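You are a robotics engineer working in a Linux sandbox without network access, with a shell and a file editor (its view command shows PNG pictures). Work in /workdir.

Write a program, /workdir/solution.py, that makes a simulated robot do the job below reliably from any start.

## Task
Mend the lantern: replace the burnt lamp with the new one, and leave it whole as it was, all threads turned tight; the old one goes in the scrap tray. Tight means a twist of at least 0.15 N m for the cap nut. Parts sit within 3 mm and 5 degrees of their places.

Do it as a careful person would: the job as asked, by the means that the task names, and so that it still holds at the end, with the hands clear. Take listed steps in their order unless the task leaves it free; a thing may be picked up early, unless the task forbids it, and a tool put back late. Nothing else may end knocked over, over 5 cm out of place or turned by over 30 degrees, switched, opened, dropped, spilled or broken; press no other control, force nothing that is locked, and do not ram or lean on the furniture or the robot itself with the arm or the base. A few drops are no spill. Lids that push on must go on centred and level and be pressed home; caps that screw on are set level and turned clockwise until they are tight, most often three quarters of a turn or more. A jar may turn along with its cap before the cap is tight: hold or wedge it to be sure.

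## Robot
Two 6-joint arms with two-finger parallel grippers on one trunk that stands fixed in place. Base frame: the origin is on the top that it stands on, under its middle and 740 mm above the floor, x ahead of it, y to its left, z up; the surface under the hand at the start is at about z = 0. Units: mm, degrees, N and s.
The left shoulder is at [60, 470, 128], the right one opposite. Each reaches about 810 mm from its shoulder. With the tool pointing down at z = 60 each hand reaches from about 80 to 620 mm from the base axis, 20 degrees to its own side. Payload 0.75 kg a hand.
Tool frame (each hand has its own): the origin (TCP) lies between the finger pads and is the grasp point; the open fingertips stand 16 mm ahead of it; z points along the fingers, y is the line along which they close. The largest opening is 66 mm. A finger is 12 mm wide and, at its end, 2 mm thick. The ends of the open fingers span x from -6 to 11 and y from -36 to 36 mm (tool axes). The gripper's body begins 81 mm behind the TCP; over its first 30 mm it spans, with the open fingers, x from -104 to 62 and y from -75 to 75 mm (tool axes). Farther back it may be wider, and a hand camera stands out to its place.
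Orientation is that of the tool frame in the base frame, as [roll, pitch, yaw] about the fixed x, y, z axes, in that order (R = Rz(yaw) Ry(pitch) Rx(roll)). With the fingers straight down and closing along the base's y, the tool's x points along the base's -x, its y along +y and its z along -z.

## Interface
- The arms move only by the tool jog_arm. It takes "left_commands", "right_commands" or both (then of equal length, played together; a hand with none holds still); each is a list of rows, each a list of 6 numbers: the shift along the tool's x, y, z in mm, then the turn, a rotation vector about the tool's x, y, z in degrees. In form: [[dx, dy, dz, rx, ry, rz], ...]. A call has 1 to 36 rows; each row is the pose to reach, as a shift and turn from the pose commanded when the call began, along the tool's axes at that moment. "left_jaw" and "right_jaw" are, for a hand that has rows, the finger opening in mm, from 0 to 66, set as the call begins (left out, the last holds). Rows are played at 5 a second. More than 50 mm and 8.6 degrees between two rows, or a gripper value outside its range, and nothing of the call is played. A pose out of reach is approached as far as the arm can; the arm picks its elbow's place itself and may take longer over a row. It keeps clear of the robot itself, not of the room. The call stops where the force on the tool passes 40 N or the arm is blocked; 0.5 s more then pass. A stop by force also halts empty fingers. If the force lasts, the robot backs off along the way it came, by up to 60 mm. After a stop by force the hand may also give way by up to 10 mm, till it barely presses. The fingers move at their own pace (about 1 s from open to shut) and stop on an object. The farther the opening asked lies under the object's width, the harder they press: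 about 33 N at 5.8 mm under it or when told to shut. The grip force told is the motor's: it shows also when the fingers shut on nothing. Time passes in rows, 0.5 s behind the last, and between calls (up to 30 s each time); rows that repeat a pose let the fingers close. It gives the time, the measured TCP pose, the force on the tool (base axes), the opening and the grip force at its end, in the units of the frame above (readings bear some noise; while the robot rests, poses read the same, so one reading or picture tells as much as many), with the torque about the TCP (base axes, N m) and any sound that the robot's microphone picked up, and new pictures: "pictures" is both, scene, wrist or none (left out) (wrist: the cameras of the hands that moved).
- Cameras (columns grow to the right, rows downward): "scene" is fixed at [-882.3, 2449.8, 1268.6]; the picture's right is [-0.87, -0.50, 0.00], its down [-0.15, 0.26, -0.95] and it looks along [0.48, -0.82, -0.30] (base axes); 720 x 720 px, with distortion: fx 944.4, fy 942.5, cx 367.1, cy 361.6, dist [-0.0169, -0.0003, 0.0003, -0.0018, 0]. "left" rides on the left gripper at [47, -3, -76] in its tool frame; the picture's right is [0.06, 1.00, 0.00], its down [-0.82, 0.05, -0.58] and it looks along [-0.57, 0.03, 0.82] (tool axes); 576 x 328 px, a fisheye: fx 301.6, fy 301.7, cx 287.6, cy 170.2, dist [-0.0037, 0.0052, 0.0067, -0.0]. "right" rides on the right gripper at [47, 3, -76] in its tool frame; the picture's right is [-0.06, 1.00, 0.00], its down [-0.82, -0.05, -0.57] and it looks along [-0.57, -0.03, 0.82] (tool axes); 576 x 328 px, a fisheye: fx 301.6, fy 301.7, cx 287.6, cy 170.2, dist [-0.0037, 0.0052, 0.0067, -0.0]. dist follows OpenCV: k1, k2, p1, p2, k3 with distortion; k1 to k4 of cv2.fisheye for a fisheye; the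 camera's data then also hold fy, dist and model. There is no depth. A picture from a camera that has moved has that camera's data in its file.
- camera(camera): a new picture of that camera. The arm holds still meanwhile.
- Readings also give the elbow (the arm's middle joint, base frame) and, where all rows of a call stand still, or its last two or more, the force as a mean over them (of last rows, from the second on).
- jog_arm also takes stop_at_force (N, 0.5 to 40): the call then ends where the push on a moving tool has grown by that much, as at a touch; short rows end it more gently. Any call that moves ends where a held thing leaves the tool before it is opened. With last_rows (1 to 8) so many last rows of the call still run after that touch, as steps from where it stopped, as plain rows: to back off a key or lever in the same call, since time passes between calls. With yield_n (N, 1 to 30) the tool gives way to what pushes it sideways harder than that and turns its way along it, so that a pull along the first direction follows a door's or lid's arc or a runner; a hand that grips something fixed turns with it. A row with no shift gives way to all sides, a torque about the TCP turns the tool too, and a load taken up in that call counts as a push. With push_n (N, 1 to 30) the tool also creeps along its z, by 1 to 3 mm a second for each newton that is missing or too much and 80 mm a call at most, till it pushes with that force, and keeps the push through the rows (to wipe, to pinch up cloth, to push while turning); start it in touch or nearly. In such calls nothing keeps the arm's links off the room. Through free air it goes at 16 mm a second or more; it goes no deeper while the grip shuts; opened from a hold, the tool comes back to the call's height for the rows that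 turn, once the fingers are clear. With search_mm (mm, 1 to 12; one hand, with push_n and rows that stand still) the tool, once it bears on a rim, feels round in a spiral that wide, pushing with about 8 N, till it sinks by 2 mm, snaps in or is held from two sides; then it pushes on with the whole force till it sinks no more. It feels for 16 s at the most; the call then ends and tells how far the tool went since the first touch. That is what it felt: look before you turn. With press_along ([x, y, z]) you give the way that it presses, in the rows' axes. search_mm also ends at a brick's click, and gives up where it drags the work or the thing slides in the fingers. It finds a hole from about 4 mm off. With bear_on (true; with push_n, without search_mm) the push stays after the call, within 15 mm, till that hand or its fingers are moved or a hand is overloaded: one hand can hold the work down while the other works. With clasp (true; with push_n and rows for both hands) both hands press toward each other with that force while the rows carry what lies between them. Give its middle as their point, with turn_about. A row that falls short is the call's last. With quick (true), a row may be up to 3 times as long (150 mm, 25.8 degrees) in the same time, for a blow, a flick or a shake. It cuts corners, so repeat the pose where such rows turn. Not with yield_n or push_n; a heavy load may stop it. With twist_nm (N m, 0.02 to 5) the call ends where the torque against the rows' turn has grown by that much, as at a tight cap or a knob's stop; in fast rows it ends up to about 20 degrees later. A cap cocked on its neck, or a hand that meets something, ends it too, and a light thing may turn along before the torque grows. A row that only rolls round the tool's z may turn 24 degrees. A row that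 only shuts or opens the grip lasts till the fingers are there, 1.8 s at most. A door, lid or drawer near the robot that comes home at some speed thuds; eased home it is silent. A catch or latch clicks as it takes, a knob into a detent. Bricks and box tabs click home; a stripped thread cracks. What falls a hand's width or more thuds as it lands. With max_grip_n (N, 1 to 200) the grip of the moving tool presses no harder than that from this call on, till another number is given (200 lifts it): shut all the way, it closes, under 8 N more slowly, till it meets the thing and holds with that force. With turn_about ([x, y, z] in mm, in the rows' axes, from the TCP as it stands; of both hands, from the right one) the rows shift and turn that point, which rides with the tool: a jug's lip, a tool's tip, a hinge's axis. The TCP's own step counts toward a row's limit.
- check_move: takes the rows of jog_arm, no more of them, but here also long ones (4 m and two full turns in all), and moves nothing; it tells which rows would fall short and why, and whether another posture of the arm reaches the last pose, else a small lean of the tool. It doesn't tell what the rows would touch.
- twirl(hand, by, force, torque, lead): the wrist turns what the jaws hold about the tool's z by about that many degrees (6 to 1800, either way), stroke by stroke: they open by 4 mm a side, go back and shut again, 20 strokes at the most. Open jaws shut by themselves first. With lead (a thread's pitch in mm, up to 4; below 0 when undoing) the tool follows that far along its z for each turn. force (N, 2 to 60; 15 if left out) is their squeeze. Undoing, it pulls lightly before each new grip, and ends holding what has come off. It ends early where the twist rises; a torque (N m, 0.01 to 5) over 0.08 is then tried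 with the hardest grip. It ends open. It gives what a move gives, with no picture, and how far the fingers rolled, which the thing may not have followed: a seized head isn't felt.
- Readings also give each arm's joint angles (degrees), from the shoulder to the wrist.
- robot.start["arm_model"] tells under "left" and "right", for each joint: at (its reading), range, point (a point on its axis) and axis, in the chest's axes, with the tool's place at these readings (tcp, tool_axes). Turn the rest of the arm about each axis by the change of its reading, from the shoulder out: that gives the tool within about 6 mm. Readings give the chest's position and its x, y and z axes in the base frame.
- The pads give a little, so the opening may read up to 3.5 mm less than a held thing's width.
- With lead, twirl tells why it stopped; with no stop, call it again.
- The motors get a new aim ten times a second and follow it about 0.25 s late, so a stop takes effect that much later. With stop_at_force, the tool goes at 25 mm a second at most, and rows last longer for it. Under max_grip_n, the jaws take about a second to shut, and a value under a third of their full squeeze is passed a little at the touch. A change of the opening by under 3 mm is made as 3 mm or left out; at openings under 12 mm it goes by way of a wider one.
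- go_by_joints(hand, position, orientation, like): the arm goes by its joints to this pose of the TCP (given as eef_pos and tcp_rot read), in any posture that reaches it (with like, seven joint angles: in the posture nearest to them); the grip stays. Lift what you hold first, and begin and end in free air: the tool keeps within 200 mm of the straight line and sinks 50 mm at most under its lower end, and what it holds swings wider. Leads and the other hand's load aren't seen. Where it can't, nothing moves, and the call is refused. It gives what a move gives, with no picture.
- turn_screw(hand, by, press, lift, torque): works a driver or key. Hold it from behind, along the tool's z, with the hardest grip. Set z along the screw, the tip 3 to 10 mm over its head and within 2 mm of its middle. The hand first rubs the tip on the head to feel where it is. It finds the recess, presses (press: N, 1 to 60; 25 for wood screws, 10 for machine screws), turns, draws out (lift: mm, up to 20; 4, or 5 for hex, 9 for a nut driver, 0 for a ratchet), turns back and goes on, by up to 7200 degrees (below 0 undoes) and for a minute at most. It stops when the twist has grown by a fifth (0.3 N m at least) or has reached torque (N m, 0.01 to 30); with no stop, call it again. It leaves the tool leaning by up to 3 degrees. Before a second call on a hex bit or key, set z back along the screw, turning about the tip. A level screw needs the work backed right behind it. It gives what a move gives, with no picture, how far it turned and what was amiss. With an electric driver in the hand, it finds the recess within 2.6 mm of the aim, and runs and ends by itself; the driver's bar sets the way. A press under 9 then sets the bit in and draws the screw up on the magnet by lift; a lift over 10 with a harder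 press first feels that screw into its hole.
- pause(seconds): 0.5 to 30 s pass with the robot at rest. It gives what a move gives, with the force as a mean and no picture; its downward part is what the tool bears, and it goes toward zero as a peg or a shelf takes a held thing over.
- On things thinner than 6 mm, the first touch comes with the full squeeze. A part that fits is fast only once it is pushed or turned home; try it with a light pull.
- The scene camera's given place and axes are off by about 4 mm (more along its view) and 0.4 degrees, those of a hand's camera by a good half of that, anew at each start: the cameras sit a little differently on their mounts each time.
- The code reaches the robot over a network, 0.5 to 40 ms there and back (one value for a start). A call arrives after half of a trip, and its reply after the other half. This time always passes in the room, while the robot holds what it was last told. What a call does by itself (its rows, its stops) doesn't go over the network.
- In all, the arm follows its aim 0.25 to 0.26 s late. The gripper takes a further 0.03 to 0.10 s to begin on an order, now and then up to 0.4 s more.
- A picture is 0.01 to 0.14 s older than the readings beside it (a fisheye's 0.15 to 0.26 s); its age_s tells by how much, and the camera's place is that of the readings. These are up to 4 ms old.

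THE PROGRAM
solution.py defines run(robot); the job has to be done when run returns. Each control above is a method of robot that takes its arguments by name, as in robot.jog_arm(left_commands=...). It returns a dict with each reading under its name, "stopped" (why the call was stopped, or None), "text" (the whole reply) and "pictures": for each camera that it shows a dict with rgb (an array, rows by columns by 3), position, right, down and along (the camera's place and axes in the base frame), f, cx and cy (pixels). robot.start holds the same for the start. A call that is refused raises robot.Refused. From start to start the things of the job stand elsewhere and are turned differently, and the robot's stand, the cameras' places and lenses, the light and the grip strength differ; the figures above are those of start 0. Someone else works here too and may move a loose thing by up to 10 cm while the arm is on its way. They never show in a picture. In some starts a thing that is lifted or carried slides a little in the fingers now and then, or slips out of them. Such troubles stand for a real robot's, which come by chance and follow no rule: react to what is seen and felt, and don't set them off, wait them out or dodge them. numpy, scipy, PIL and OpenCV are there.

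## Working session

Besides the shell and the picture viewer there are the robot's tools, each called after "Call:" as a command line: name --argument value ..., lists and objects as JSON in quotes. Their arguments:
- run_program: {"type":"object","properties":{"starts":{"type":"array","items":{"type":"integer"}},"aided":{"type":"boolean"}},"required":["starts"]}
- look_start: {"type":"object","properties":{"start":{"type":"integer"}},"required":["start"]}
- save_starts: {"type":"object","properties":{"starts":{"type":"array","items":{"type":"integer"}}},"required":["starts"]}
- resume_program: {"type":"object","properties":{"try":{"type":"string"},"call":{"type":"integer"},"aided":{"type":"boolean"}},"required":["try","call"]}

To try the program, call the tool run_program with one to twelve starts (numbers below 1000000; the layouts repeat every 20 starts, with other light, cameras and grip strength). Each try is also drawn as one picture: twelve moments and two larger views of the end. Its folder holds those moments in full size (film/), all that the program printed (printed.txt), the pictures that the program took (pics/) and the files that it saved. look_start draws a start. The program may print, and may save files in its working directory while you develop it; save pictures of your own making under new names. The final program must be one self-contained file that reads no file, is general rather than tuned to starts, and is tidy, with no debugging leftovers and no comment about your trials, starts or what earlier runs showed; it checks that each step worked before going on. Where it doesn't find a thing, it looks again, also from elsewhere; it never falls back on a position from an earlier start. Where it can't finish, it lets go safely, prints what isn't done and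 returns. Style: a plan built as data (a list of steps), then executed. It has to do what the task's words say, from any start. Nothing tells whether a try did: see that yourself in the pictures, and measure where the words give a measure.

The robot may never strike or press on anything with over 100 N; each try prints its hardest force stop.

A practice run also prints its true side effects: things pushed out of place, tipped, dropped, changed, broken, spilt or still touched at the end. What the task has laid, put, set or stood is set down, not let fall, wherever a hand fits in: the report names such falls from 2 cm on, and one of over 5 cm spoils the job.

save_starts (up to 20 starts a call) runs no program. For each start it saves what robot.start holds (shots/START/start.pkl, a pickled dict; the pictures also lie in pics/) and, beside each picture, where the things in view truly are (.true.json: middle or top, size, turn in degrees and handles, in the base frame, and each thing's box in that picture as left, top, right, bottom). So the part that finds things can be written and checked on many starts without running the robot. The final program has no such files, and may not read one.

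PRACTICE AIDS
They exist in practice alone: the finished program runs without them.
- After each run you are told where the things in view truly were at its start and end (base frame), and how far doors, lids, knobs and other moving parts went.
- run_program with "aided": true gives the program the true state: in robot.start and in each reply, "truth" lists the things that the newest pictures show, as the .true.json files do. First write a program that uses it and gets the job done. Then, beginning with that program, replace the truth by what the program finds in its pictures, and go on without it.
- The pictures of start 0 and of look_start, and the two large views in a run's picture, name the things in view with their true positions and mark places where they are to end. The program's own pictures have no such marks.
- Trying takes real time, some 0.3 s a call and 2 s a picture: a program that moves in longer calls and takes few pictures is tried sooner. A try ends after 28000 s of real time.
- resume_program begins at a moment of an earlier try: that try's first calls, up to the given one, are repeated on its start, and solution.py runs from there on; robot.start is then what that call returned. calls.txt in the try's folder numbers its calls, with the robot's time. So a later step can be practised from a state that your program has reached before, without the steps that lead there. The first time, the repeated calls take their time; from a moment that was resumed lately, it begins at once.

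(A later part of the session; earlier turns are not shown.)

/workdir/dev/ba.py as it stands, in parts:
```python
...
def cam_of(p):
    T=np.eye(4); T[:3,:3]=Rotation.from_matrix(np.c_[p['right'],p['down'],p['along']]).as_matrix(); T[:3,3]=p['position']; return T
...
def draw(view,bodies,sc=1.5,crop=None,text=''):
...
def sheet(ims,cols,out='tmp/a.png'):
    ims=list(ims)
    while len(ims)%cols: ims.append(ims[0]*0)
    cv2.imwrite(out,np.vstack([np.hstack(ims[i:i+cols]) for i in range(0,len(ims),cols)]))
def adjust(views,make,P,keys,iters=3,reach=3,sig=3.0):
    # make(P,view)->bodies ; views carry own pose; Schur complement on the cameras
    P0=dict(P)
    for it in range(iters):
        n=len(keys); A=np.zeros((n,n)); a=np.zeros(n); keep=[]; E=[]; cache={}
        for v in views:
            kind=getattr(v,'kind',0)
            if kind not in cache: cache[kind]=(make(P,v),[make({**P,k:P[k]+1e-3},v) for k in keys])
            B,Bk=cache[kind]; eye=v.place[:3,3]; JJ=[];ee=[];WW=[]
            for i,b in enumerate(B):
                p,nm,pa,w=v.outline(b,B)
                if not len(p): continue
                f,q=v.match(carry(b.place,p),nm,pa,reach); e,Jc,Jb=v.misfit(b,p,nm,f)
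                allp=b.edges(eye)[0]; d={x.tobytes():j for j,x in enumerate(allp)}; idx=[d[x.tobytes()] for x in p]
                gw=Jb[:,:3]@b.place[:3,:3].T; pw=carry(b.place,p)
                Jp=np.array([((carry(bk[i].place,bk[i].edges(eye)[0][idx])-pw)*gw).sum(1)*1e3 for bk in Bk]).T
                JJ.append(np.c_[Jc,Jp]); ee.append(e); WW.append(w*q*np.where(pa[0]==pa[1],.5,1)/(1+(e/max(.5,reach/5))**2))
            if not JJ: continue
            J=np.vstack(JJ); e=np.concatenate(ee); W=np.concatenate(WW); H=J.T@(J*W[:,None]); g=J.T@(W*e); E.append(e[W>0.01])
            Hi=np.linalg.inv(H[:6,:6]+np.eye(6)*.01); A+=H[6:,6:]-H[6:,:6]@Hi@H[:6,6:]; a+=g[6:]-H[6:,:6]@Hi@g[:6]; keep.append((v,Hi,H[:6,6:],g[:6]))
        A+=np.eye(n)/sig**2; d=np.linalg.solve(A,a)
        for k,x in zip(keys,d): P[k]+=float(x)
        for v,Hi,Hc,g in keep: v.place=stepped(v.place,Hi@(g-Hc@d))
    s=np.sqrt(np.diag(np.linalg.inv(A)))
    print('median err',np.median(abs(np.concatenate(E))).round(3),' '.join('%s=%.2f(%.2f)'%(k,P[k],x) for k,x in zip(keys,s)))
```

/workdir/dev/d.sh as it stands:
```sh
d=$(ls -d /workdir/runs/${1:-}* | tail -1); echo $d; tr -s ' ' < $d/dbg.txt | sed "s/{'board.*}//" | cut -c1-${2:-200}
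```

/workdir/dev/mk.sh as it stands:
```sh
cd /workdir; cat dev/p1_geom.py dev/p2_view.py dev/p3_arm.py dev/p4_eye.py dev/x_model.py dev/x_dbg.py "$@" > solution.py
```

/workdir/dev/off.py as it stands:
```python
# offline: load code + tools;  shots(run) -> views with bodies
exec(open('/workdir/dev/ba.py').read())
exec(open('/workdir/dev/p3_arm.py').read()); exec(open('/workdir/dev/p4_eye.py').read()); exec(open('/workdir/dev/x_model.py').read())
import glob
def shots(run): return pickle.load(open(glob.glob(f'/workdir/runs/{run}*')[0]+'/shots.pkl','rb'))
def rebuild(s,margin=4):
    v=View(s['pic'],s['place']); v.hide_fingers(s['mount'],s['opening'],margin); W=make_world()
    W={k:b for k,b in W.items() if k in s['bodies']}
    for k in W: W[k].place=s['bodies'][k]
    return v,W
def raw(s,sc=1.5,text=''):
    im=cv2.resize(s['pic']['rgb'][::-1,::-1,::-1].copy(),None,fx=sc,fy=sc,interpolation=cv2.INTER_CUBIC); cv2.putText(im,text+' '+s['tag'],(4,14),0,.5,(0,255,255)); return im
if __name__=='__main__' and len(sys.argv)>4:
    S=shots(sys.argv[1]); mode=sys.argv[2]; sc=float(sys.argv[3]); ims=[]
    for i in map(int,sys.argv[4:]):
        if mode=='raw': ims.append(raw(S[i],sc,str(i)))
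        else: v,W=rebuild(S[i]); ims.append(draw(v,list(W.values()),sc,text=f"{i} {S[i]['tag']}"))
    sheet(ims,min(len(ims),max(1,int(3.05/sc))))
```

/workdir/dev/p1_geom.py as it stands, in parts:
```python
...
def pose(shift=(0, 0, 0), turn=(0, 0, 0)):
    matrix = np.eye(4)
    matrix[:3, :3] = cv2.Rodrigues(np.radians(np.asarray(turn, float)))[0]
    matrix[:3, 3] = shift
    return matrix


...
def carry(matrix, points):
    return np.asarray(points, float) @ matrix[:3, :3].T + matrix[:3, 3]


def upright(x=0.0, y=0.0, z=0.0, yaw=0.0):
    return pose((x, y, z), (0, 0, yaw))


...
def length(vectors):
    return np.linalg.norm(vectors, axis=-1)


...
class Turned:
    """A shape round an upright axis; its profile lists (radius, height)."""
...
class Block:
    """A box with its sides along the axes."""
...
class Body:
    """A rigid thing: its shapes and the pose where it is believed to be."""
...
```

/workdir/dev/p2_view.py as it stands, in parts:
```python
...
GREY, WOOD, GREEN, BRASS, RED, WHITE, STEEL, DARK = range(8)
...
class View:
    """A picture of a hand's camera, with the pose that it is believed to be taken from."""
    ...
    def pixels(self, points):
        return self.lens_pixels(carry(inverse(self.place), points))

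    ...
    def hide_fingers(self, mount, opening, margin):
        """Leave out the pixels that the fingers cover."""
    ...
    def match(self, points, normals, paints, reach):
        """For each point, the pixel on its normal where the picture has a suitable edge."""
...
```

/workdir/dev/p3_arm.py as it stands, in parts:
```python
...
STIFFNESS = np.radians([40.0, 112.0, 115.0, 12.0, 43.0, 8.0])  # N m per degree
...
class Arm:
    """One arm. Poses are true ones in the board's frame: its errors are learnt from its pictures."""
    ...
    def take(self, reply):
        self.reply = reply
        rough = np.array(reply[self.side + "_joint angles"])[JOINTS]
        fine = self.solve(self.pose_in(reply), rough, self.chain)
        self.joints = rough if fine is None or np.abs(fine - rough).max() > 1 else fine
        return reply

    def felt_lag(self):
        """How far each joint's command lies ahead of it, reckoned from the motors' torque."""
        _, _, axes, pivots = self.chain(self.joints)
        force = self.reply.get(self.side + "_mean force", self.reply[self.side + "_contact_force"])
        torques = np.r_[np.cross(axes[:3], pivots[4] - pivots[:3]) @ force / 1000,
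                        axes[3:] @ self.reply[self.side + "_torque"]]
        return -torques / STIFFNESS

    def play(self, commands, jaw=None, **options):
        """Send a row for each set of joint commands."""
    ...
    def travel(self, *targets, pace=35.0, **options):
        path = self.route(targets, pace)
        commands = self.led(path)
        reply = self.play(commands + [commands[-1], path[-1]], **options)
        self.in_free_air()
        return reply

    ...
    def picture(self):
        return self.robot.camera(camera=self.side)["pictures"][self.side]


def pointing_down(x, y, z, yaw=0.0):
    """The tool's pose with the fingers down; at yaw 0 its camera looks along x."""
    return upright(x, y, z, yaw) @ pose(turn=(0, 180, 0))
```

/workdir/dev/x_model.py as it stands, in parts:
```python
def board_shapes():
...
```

```bash
cd /workdir
python3 - <<'E'
exec(open('dev/off.py').read().split("if __name__")[0])
st=pickle.load(open('shots/4/start.pkl','rb'))
class R: start=st
arm=Arm(R,'left'); print(arm.pivots,arm.axes,arm.limits,arm.home_pose[:3,3], length(arm.home_pose[:3,3]-arm.pivots[4]))
import re
X=[];Y=[]
for run in ('013','015','010','007'):
    d=glob.glob(f'runs/{run}*')[0]; L=pickle.load(open(d+'/log.pkl','rb'))
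    for l in open(d+'/dbg.txt'):
        m=re.match(r'#(\d+) .* lag \[(.*)\]',l)
        if m and 'left_eef_pos' in L[int(m[1])-1][2]:
            arm.take(L[int(m[1])-1][2]); X.append(np.array(m[2].split(),float)); Y.append(arm.felt_lag()*STIFFNESS)
X=np.array(X);Y=np.array(Y)
for j in range(6):
    o=np.argsort(X[:,j]); k=np.unique(np.r_[0:6,np.linspace(0,len(o)-1,14).astype(int),len(o)-5:len(o)]); print(j,np.degrees(np.polyfit(X[:,j],Y[:,j],1)[0])); print(X[o[k],j]); print(Y[o[k],j])
E
cat > dev/e9.py <<'E'
def experiment(robot):
    arm=Arm(robot,'left'); right=Arm(robot,'right')
    right.travel(upright(250,-130,260,90)@pose(turn=(0,-55,0))@pointing_down(0,0,0))
    for yaw in (0,90,-90,-160):
        arm.travel(pointing_down(250,150,170,yaw),jaw=22); arm.play([arm.command]); p=right.picture(); SHOTS.append((p,arm.tool))
E
sh dev/mk.sh dev/x_act.py dev/e9.py
```

```text
[[ 59.9 470.2  80.1]
 [ 59.9 470.2 128.1]
 [125.1 391.8 416.5]
 [249.7 242.1 462.2]
 [312.  167.3 485.1]
 [310.9 168.6 380.3]] [[ 0.    0.   -1.  ]
 [ 0.77  0.64  0.  ]
 [ 0.77  0.64  0.  ]
 [-0.62  0.75 -0.23]
 [ 0.77  0.64 -0.  ]
 [ 0.01 -0.01  1.  ]] [[-175.  175.]
 [-104.   70.]
 [   2.  178.]
 [-175.  175.]
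 [-105.  126.]
 [-175.  175.]] [310.2 169.6 285.1] 200.02132386323214
0 75.70926961100976
[-6.94 -6.08 -5.53 -4.92 -4.39 -3.78 -1.18 -0.22 -0.16 -0.12 -0.07 -0.04 -0.01  0.01  0.04  0.07  0.09  0.11  0.15  0.19  0.21  0.21]
[-8.51 -8.1  -7.58 -6.71 -5.96 -4.99 -1.37  0.29 -0.02 -0.06  0.04 -0.05  0.14  0.15 -0.25 -0.42  0.18 -0.34  0.13  0.16  0.12  0.07]
1 181.9673354274228
[-1.2  -1.18 -1.18 -1.17 -1.15 -1.15 -1.05 -0.98 -0.55 -0.35 -0.21 -0.17 -0.07 -0.04  0.    0.04  0.09  0.09  0.1   0.11  0.55  0.56]
[-2.78 -2.1  -1.13 -3.02 -1.46 -3.17 -6.79 -0.15 -0.93 -4.39 -2.33 -0.24  0.86 -0.39 -0.09  0.35 -0.12  0.08  1.77  1.5   3.14 -0.18]
2 163.3832662208093
[-1.22 -1.14 -1.13 -1.12 -1.1  -1.1  -1.   -0.89 -0.73 -0.19 -0.16 -0.13 -0.07 -0.05  0.02  0.13  0.2   0.22  0.28  0.33  0.4   0.42]
[-4.12 -4.34 -4.48 -0.61 -1.31 -2.02 -3.77 -2.41 -3.17  0.09  0.53 -0.15 -0.72 -0.35 -0.76  2.56  0.67 -0.16  0.75  0.9   0.29  0.63]
3 13.70880528933973
[-4.13 -4.12 -3.92 -3.67 -3.22 -2.72 -0.91 -0.18 -0.06  0.01  0.03  0.05  0.06  0.06  0.09  0.12  0.21  0.22  0.22  0.25  0.27  0.33]
[-0.89 -0.93 -0.99 -0.86 -0.76 -0.73 -0.32  0.05  0.07  0.07  0.09  0.01  0.02 -0.01  0.07  0.08 -0.01 -0.03 -0.01 -0.01 -0.01  0.06]
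4 18.20746944846814
[-1.61 -1.45 -1.31 -1.2  -1.2  -1.08 -0.65 -0.33 -0.2  -0.11 -0.08 -0.02  0.01  0.04  0.13  0.24  0.86  0.94  0.94  0.95  0.98  1.16]
[-0.24 -0.24 -0.5  -0.5  -0.53 -0.46 -0.37  0.03 -0.21  0.08 -0.16 -0.3   0.03  0.02 -0.16 -0.19  0.42  0.44  0.46  0.41  0.41  0.41]
5 4.616894075376723
[-1.77 -1.73 -1.49 -1.44 -0.37 -0.27 -0.13 -0.06 -0.04 -0.    0.04  0.05  0.17  0.26  0.47  0.63  0.78  0.88  0.88  0.9   0.94  0.97]
[-0.24 -0.18 -0.11 -0.11 -0.02  0.02  0.    0.01  0.02  0.03  0.01 -0.03  0.04 -0.08 -0.09 -0.1   0.04  0.05  0.07  0.08  0.09  0.1 ]
```

Call:
run_program --starts '[4]' --aided true

```text
start 4: the program ran to its end; ended at 27 s after 13 calls; force stops 0; side effects: none; picture: runs/016_start4/film.png
truly, at the start (base frame, mm): louvre ring middle [290.0, 110.0, 65.0], turned -90.0 degrees; louvre ring middle [290.0, 110.0, 93.0], turned -90.0 degrees; lantern hood middle [290.0, 110.0, 126.0], turned -90.0 degrees; new lamp middle [235.0, -15.0, 51.0], turned -90.0 degrees; cap nut middle [290.0, 158.0, 126.0], turned -90.0 degrees; cap nut middle [290.0, 62.0, 126.0], turned -90.0 degrees; scrap tray top [265.0, -150.0, 18.0], turned -90.0 degrees; lantern base middle [290.0, 110.0, 70.0], turned -90.0 degrees; lantern repair board middle [350.0, 110.0, 13.0], turned -90.0 degrees; scrap tray middle [265.0, -150.0, 28.0], turned -90.0 degrees; lantern leaflet middle [620.0, 110.0, 133.0], turned -90.0 degrees
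truly, at the end (base frame, mm): louvre ring middle [290.0, 110.0, 65.0], turned -90.0 degrees; louvre ring middle [290.0, 110.0, 93.0], turned -90.0 degrees; lantern hood middle [290.0, 110.0, 126.0], turned -90.0 degrees; new lamp middle [235.0, -15.0, 51.0], turned -90.0 degrees; cap nut middle [290.0, 158.0, 126.0], turned -90.0 degrees; cap nut middle [290.0, 62.0, 126.0], turned -90.0 degrees; scrap tray top [265.0, -150.0, 18.0], turned -90.0 degrees; lantern base middle [290.0, 110.0, 70.0], turned -90.0 degrees; lantern repair board middle [350.0, 110.0, 13.0], turned -90.0 degrees; scrap tray middle [265.0, -150.0, 28.0], turned -90.0 degrees; lantern leaflet middle [620.0, 110.0, 133.0], turned -90.0 degrees
```

```bash
cd /workdir && sh dev/d.sh; python3 - <<'E'
exec(open('dev/off.py').read().split("if __name__")[0])
ims=[]
for p,T in shots('016'):
    v=View(p,cam_of(p)); im=cv2.resize(np.clip(255*(p['rgb'][:,:,::-1]/255.)**.5,0,255).astype(np.uint8),None,fx=1.5,fy=1.5,interpolation=cv2.INTER_CUBIC)
    for z in (16,-81,-111,-160,-220):
        for q in [(x,0,z) for x in (-104,-30,0,30,62)]+[(0,y,z) for y in (-75,-30,30,75)]:
            u=v.pixels(carry(T,q))*1.5; cv2.circle(im,(int(u[0]),int(u[1])),2,(0,0,255) if q[1]==0 else (255,0,0),-1)
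    ims.append(im[::-1,::-1])
sheet(ims,2)
E
```

```text
/workdir/runs/016_start4
```

View /workdir/tmp/a.png

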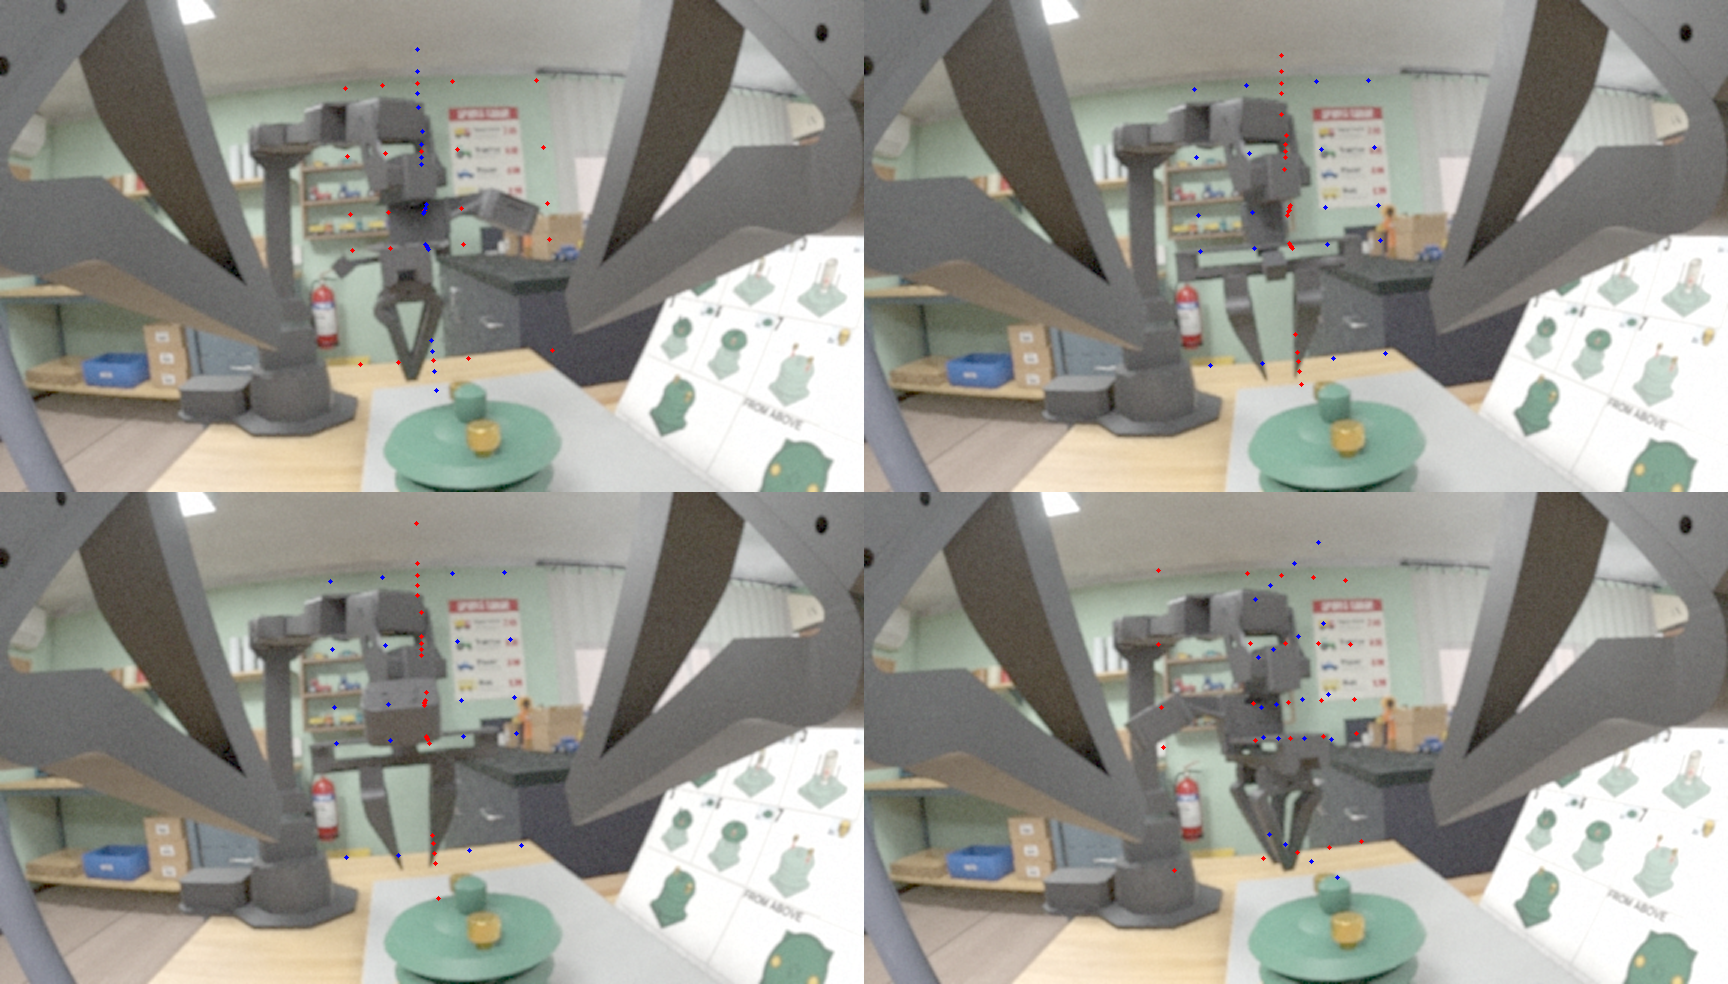

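```bash
cd /workdir
python3 - <<'E'
exec(open('dev/off.py').read().split("if __name__")[0])
A=shots('008');B=shots('009');C=shots('010')
ims=[]
for s,p in ((A[22],(0,48,115)),(A[22],(0,-48,115)),(A[13],(0,48,117)),(A[19],(110,388,27)),(B[0],(0,-48,115)),(B[1],(1.7,-48,170)),(B[4],(107,237,53)),(B[3],(107,237,53)),(C[5],(0,48,120)),(C[0],(0,48,120)),(B[18],(0,0,90)),(C[15],(-55,-125,75))):
    v=View(s['pic'],s['place']); u=v.pixels(np.array(p,float)); im=cv2.getRectSubPix(s['pic']['rgb'][:,:,::-1].copy(),(70,70),(float(int(u[0]))+.5,float(int(u[1]))+.5))
    ims.append(cv2.resize((255*(im/255.)**.7).astype(np.uint8)[::-1,::-1],None,fx=5,fy=5,interpolation=cv2.INTER_CUBIC))
sheet(ims,4)
E
```

```text
(no output)
```

View /workdir/tmp/a.png

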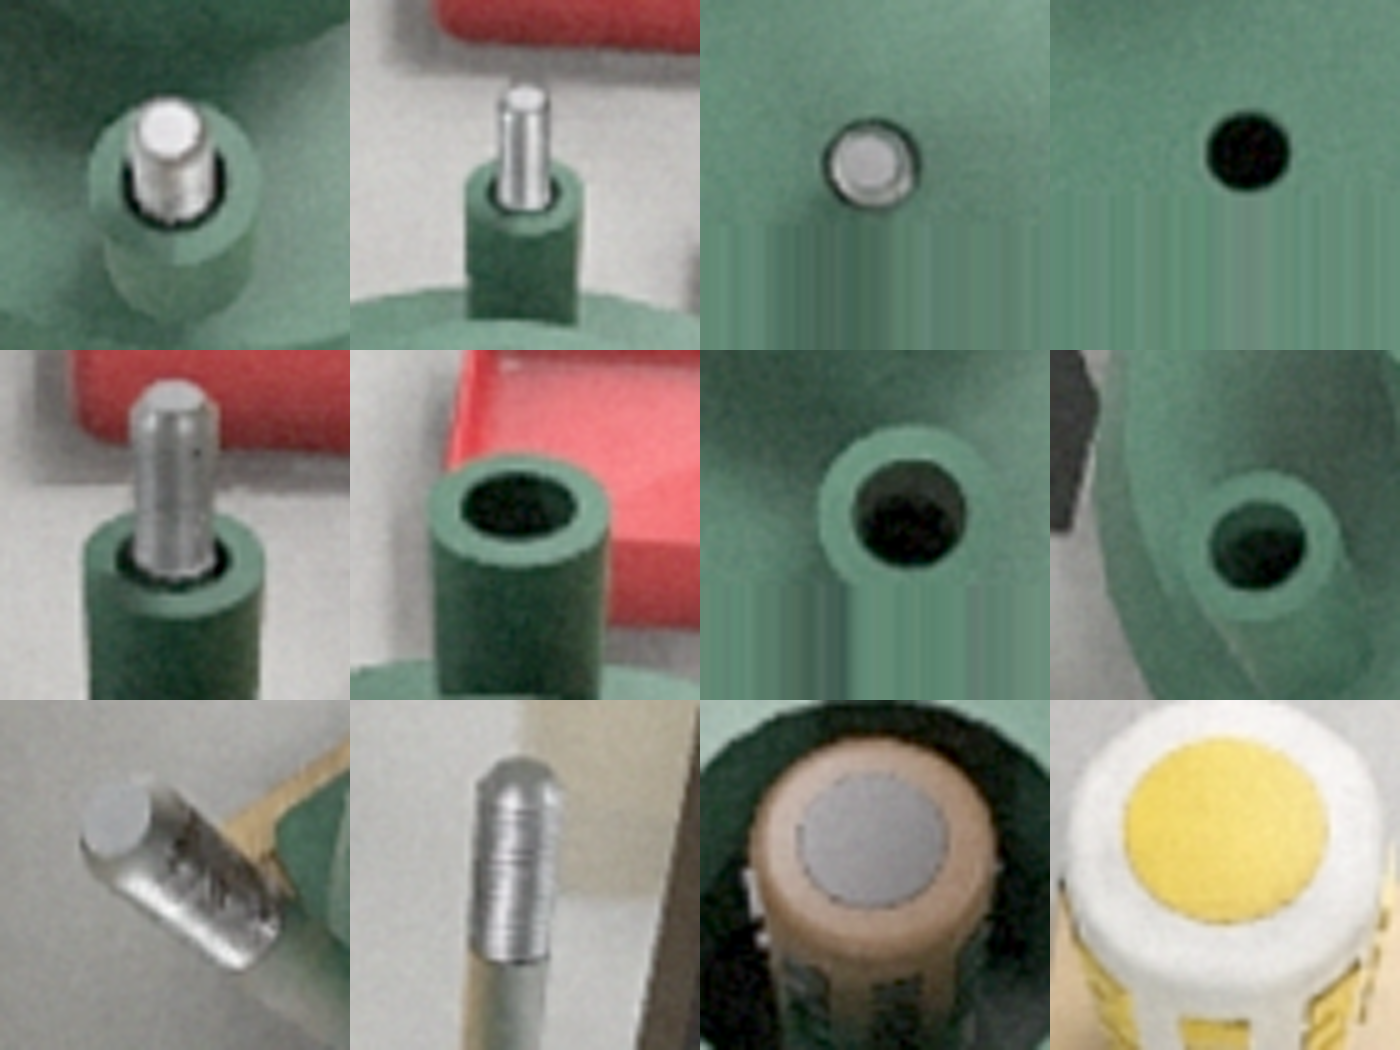

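```bash
cd /workdir && sed -i 's/def adjust(views,make,P,keys,iters=3,reach=3,sig=3.0):/def adjust(views,make,P,keys,iters=3,reach=3,sig=3.0,damp=.01):/; s/np.eye(6)\*.01); A+=/np.eye(6)*damp); A+=/' dev/ba.py && cat > dev/g5.py <<'E'
exec(open('dev/off.py').read().split("if __name__")[0])
A=shots('008');B=shots('009');C=shots('010')
views=[]
for S,idx,kind in ((A,range(11,15),0),(A,range(17,27),1),(B,list(range(2,10)),2),(B,range(12,21),3),(C,(10,11,12,13,14,15),4)):
    for i in idx:
        s=S[i]; v=View(s['pic'],s['place']); v.hide_fingers(s['mount'],s['opening'],4); v.kind=kind; v.paints=v.paints.astype(np.float16); views.append(v)
P=dict(rr=64.4,rz=0.,sr=57.2,sz=13.4,co=27,ci=23,ct=39,so=6,si=3.8,st=39,sy=48,rodr=3,rodz=124,rodtop=126,tipr=2,hole=3.8,hr=70.8,hz=1.4,hsr=63.6,hsz=13.5,cone=29.8,kr=12.9,kz0=27,kz1=44.7,
 to=22,ti=19,th=71,lr=11.3,lz=61,ltop=63,ltr=9,dr=6.7,bz=33.5,nx=-55,ny=-125,nr=11,nz0=8.8,nz1=21.6,ntr=10,ntop=22.6,tw=55,tt=42,tx=-25,ty=-260,
 h0x=0,h0y=0,h0a=0,h1x=109,h1y=338,h1a=0,r2x=0,r2y=-.5,r2a=0,rpx=109,rpy=188,rpa=5,rqx=109,rqy=188,rqa=5,t1x=0,t1y=0,t2x=0,t2y=0,tpx=-10,tpy=239,r1x=0,r1y=0,r1a=0,bx=0,by=0,ba=0,ax=-76,ay=112,cx=-7,cy=100)
def make(P,v):
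    globals().update({'_'+k:x for k,x in P.items()}); k=v.kind
    rods=[(0,_sy),(0,-_sy)]
    ring=[Turned(GREEN,[(_ci,11),(56,11),(_rr,_rz),(_sr,_sz),(_co,_sz),(_co,_ct),(_ci,_ct),(_ci,11)],soft=(0,1))]+[Turned(GREEN,[(_so,_sz),(_so,_st),(_si,_st)],at=a) for a in rods]+[Turned(-1,[(_si,_st),(_si,14)],at=a,soft=(0,1)) for a in rods]
    hood=[Turned(GREEN,[(0,_hz),(_hr,_hz),(_hsr,_hsz),(_cone,_hsz),(_kr,_kz0),(_kr,_kz1),(0,50)])]+[Turned(-1,[(_hole,_hsz+.02),(0,_hsz+.02)],at=a) for a in rods]
    base=[Block(GREEN,(-58.9,58.9),(-58.9,58.9),(14,31.6)),Turned(GREEN,[(56,30),(56,40),(0,40)],soft=(0,1))]+[Turned(STEEL,[(_rodr,40),(_rodr,_rodz),(_tipr,_rodtop),(0,_rodtop)],at=a) for a in rods]
    tube=[Turned(WHITE,[(_ti,0),(_to,0),(_to,_th),(_ti,_th),(_ti,0)],soft=(0,4))]
    lamp=lambda a,b:[Turned(a,[(_lr,8),(_lr,_lz),(_ltr,_ltop),(_dr,_ltop)],soft=(0,)),Turned(b,[(_dr,_ltop),(0,_ltop)],soft=(0,))]
    nut=[Turned(BRASS,[(0,0),(6.6,0),(6.6,_nz0),(_nr,_nz0),(_nr,_nz1),(_ntr,_ntop),(0,_ntop)])]
    L=[Body('board',board_shapes(),upright()),Body('new',lamp(WHITE,BRASS),upright(_nx,_ny,19)),Body('tray',[Block(RED,(-_tw,_tw),(-_tw,_tw),(14,_tt))],upright(_tx,_ty)),Body('nutA',nut,upright(_ax,_ay,14)),Body('nutB',nut,upright(_cx,_cy,14))]
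    if k==4: return L
    L+=[Body('base',base,upright(_bx,_by,0,_ba)),Body('r1',ring,upright(_r1x,_r1y,45,_r1a)),Body('burnt',lamp(WOOD,STEEL),upright(_bx,_by,_bz))]
    L+=[Body('hood',hood,upright(_h0x,_h0y,101,_h0a) if k==0 else upright(_h1x,_h1y,14,_h1a))]
    L+=[Body('r2',ring,upright(_r2x,_r2y,73,_r2a) if k<2 else upright(_rpx,_rpy,14,_rpa) if k==2 else upright(_rqx,_rqy,14,_rqa))]
    L+=[Body('tube',tube,upright(_t1x,_t1y,40.5) if k<2 else upright(_t2x,_t2y,40.5) if k==2 else upright(_tpx,_tpy,14))]
    return L
poses=list(P)[list(P).index('h0x'):]
adjust(views,make,P,poses,1,8,damp=1e5)
adjust(views,make,P,list(P),2,4,damp=1e5)
adjust(views,make,P,list(P),2,3,damp=np.array([50,50,50,500,500,500]))
sheet([draw(views[i],make(P,views[i]),1.5) for i in (6,9,15,23,30,36)],2)
E
time python3 dev/g5.py
```

```text
median err 0.834 h0x=0.31(0.03) h0y=-0.94(0.04) h0a=0.39(2.23) h1x=108.34(0.03) h1y=337.92(0.03) h1a=0.13(0.12) r2x=0.00(0.03) r2y=-0.47(0.03) r2a=0.06(0.08) rpx=108.45(0.03) rpy=188.20(0.03) rpa=4.89(0.09) rqx=108.17(0.07) rqy=188.27(0.06) rqa=4.97(0.19) t1x=-0.12(0.04) t1y=-0.23(0.04) t2x=-0.05(0.05) t2y=-0.18(0.05) tpx=-10.11(0.05) tpy=238.89(0.05) r1x=-0.06(0.03) r1y=-0.00(0.03) r1a=0.01(0.08) bx=0.03(0.02) by=-0.18(0.02) ba=0.06(0.03) ax=-76.40(0.09) ay=112.00(0.09) cx=-6.99(0.08) cy=100.55(0.09)
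median err 0.348 rr=64.72(0.02) rz=1.77(0.08) sr=57.46(0.03) sz=13.76(0.05) co=27.37(0.02) ci=22.83(0.03) ct=38.90(0.05) so=6.80(0.03) si=4.08(0.06) st=38.87(0.08) sy=47.97(0.03) rodr=2.89(0.03) rodz=124.62(0.15) rodtop=126.09(0.11) tipr=1.98(0.06) hole=3.80(0.06) hr=70.61(0.03) hz=1.88(0.09) hsr=63.41(0.03) hsz=13.88(0.05) cone=29.78(0.04) kr=12.87(0.04) kz0=27.41(0.26) kz1=44.90(0.09) to=21.89(0.02) ti=18.32(0.03) th=70.90(0.05) lr=11.28(0.03) lz=62.15(0.14) ltop=63.34(0.14) ltr=10.00(0.09) dr=6.97(0.03) bz=33.29(0.15) nx=-55.14(0.04) ny=-125.00(0.10) nr=10.96(0.08) nz0=9.18(0.22) nz1=22.12(0.21) ntr=10.15(1.83) ntop=22.69(1.38) tw=54.93(0.09) tt=39.28(0.16) tx=-25.30(0.09) ty=-263.33(0.21) h0x=0.32(0.03) h0y=-0.95(0.04) h0a=-0.29(0.39) h1x=108.18(0.03) h1y=337.84(0.03) h1a=0.16(0.10) r2x=0.01(0.03) r2y=-0.50(0.03) r2a=0.01(0.07) rpx=108.14(0.03) rpy=188.18(0.03) rpa=4.83(0.09) rqx=107.71(0.06) rqy=188.33(0.05) rqa=4.85(0.16) t1x=-0.09(0.04) t1y=-0.30(0.04) t2x=-0.08(0.05) t2y=-0.29(0.05) tpx=-10.32(0.05) tpy=238.67(0.04) r1x=-0.05(0.02) r1y=-0.10(0.03) r1a=0.01(0.07) bx=-0.01(0.02) by=-0.25(0.02) ba=0.09(0.03) ax=-76.40(0.10) ay=111.84(0.10) cx=-6.97(0.09) cy=100.50(0.10)
median err 0.248 rr=64.77(0.03) rz=1.81(0.09) sr=57.51(0.03) sz=13.75(0.06) co=27.41(0.02) ci=22.86(0.03) ct=38.86(0.06) so=6.89(0.03) si=4.25(0.04) st=38.78(0.08) sy=48.00(0.03) rodr=2.89(0.03) rodz=124.74(0.14) rodtop=126.06(0.12) tipr=1.96(0.06) hole=3.81(0.06) hr=70.63(0.04) hz=1.97(0.11) hsr=63.41(0.04) hsz=13.88(0.08) cone=29.80(0.04) kr=12.89(0.04) kz0=27.66(0.26) kz1=44.90(0.10) to=21.92(0.03) ti=18.33(0.03) th=70.78(0.07) lr=11.25(0.04) lz=62.15(0.17) ltop=63.34(0.15) ltr=10.30(0.10) dr=6.97(0.03) bz=33.32(0.17) nx=-55.21(0.05) ny=-124.98(0.13) nr=10.96(0.08) nz0=9.18(0.24) nz1=22.15(0.22) ntr=9.91(1.16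) ntop=22.85(0.81) tw=54.93(0.10) tt=39.06(0.14) tx=-25.40(0.10) ty=-263.58(0.18) h0x=0.23(0.06) h0y=-0.97(0.07) h0a=-0.26(0.31) h1x=108.16(0.06) h1y=337.89(0.06) h1a=0.18(0.10) r2x=-0.01(0.04) r2y=-0.49(0.04) r2a=0.02(0.06) rpx=108.14(0.06) rpy=188.16(0.06) rpa=4.82(0.08) rqx=107.96(0.08) rqy=188.16(0.08) rqa=4.81(0.15) t1x=-0.08(0.05) t1y=-0.30(0.05) t2x=-0.07(0.06) t2y=-0.27(0.06) tpx=-10.17(0.07) tpy=238.56(0.07) r1x=-0.04(0.04) r1y=-0.14(0.04) r1a=0.06(0.06) bx=-0.04(0.04) by=-0.27(0.04) ba=0.11(0.04) ax=-76.42(0.10) ay=111.78(0.11) cx=-7.00(0.09) cy=100.44(0.11)
real	0m49.571s
user	1m5.410s
sys	0m0.692s
```

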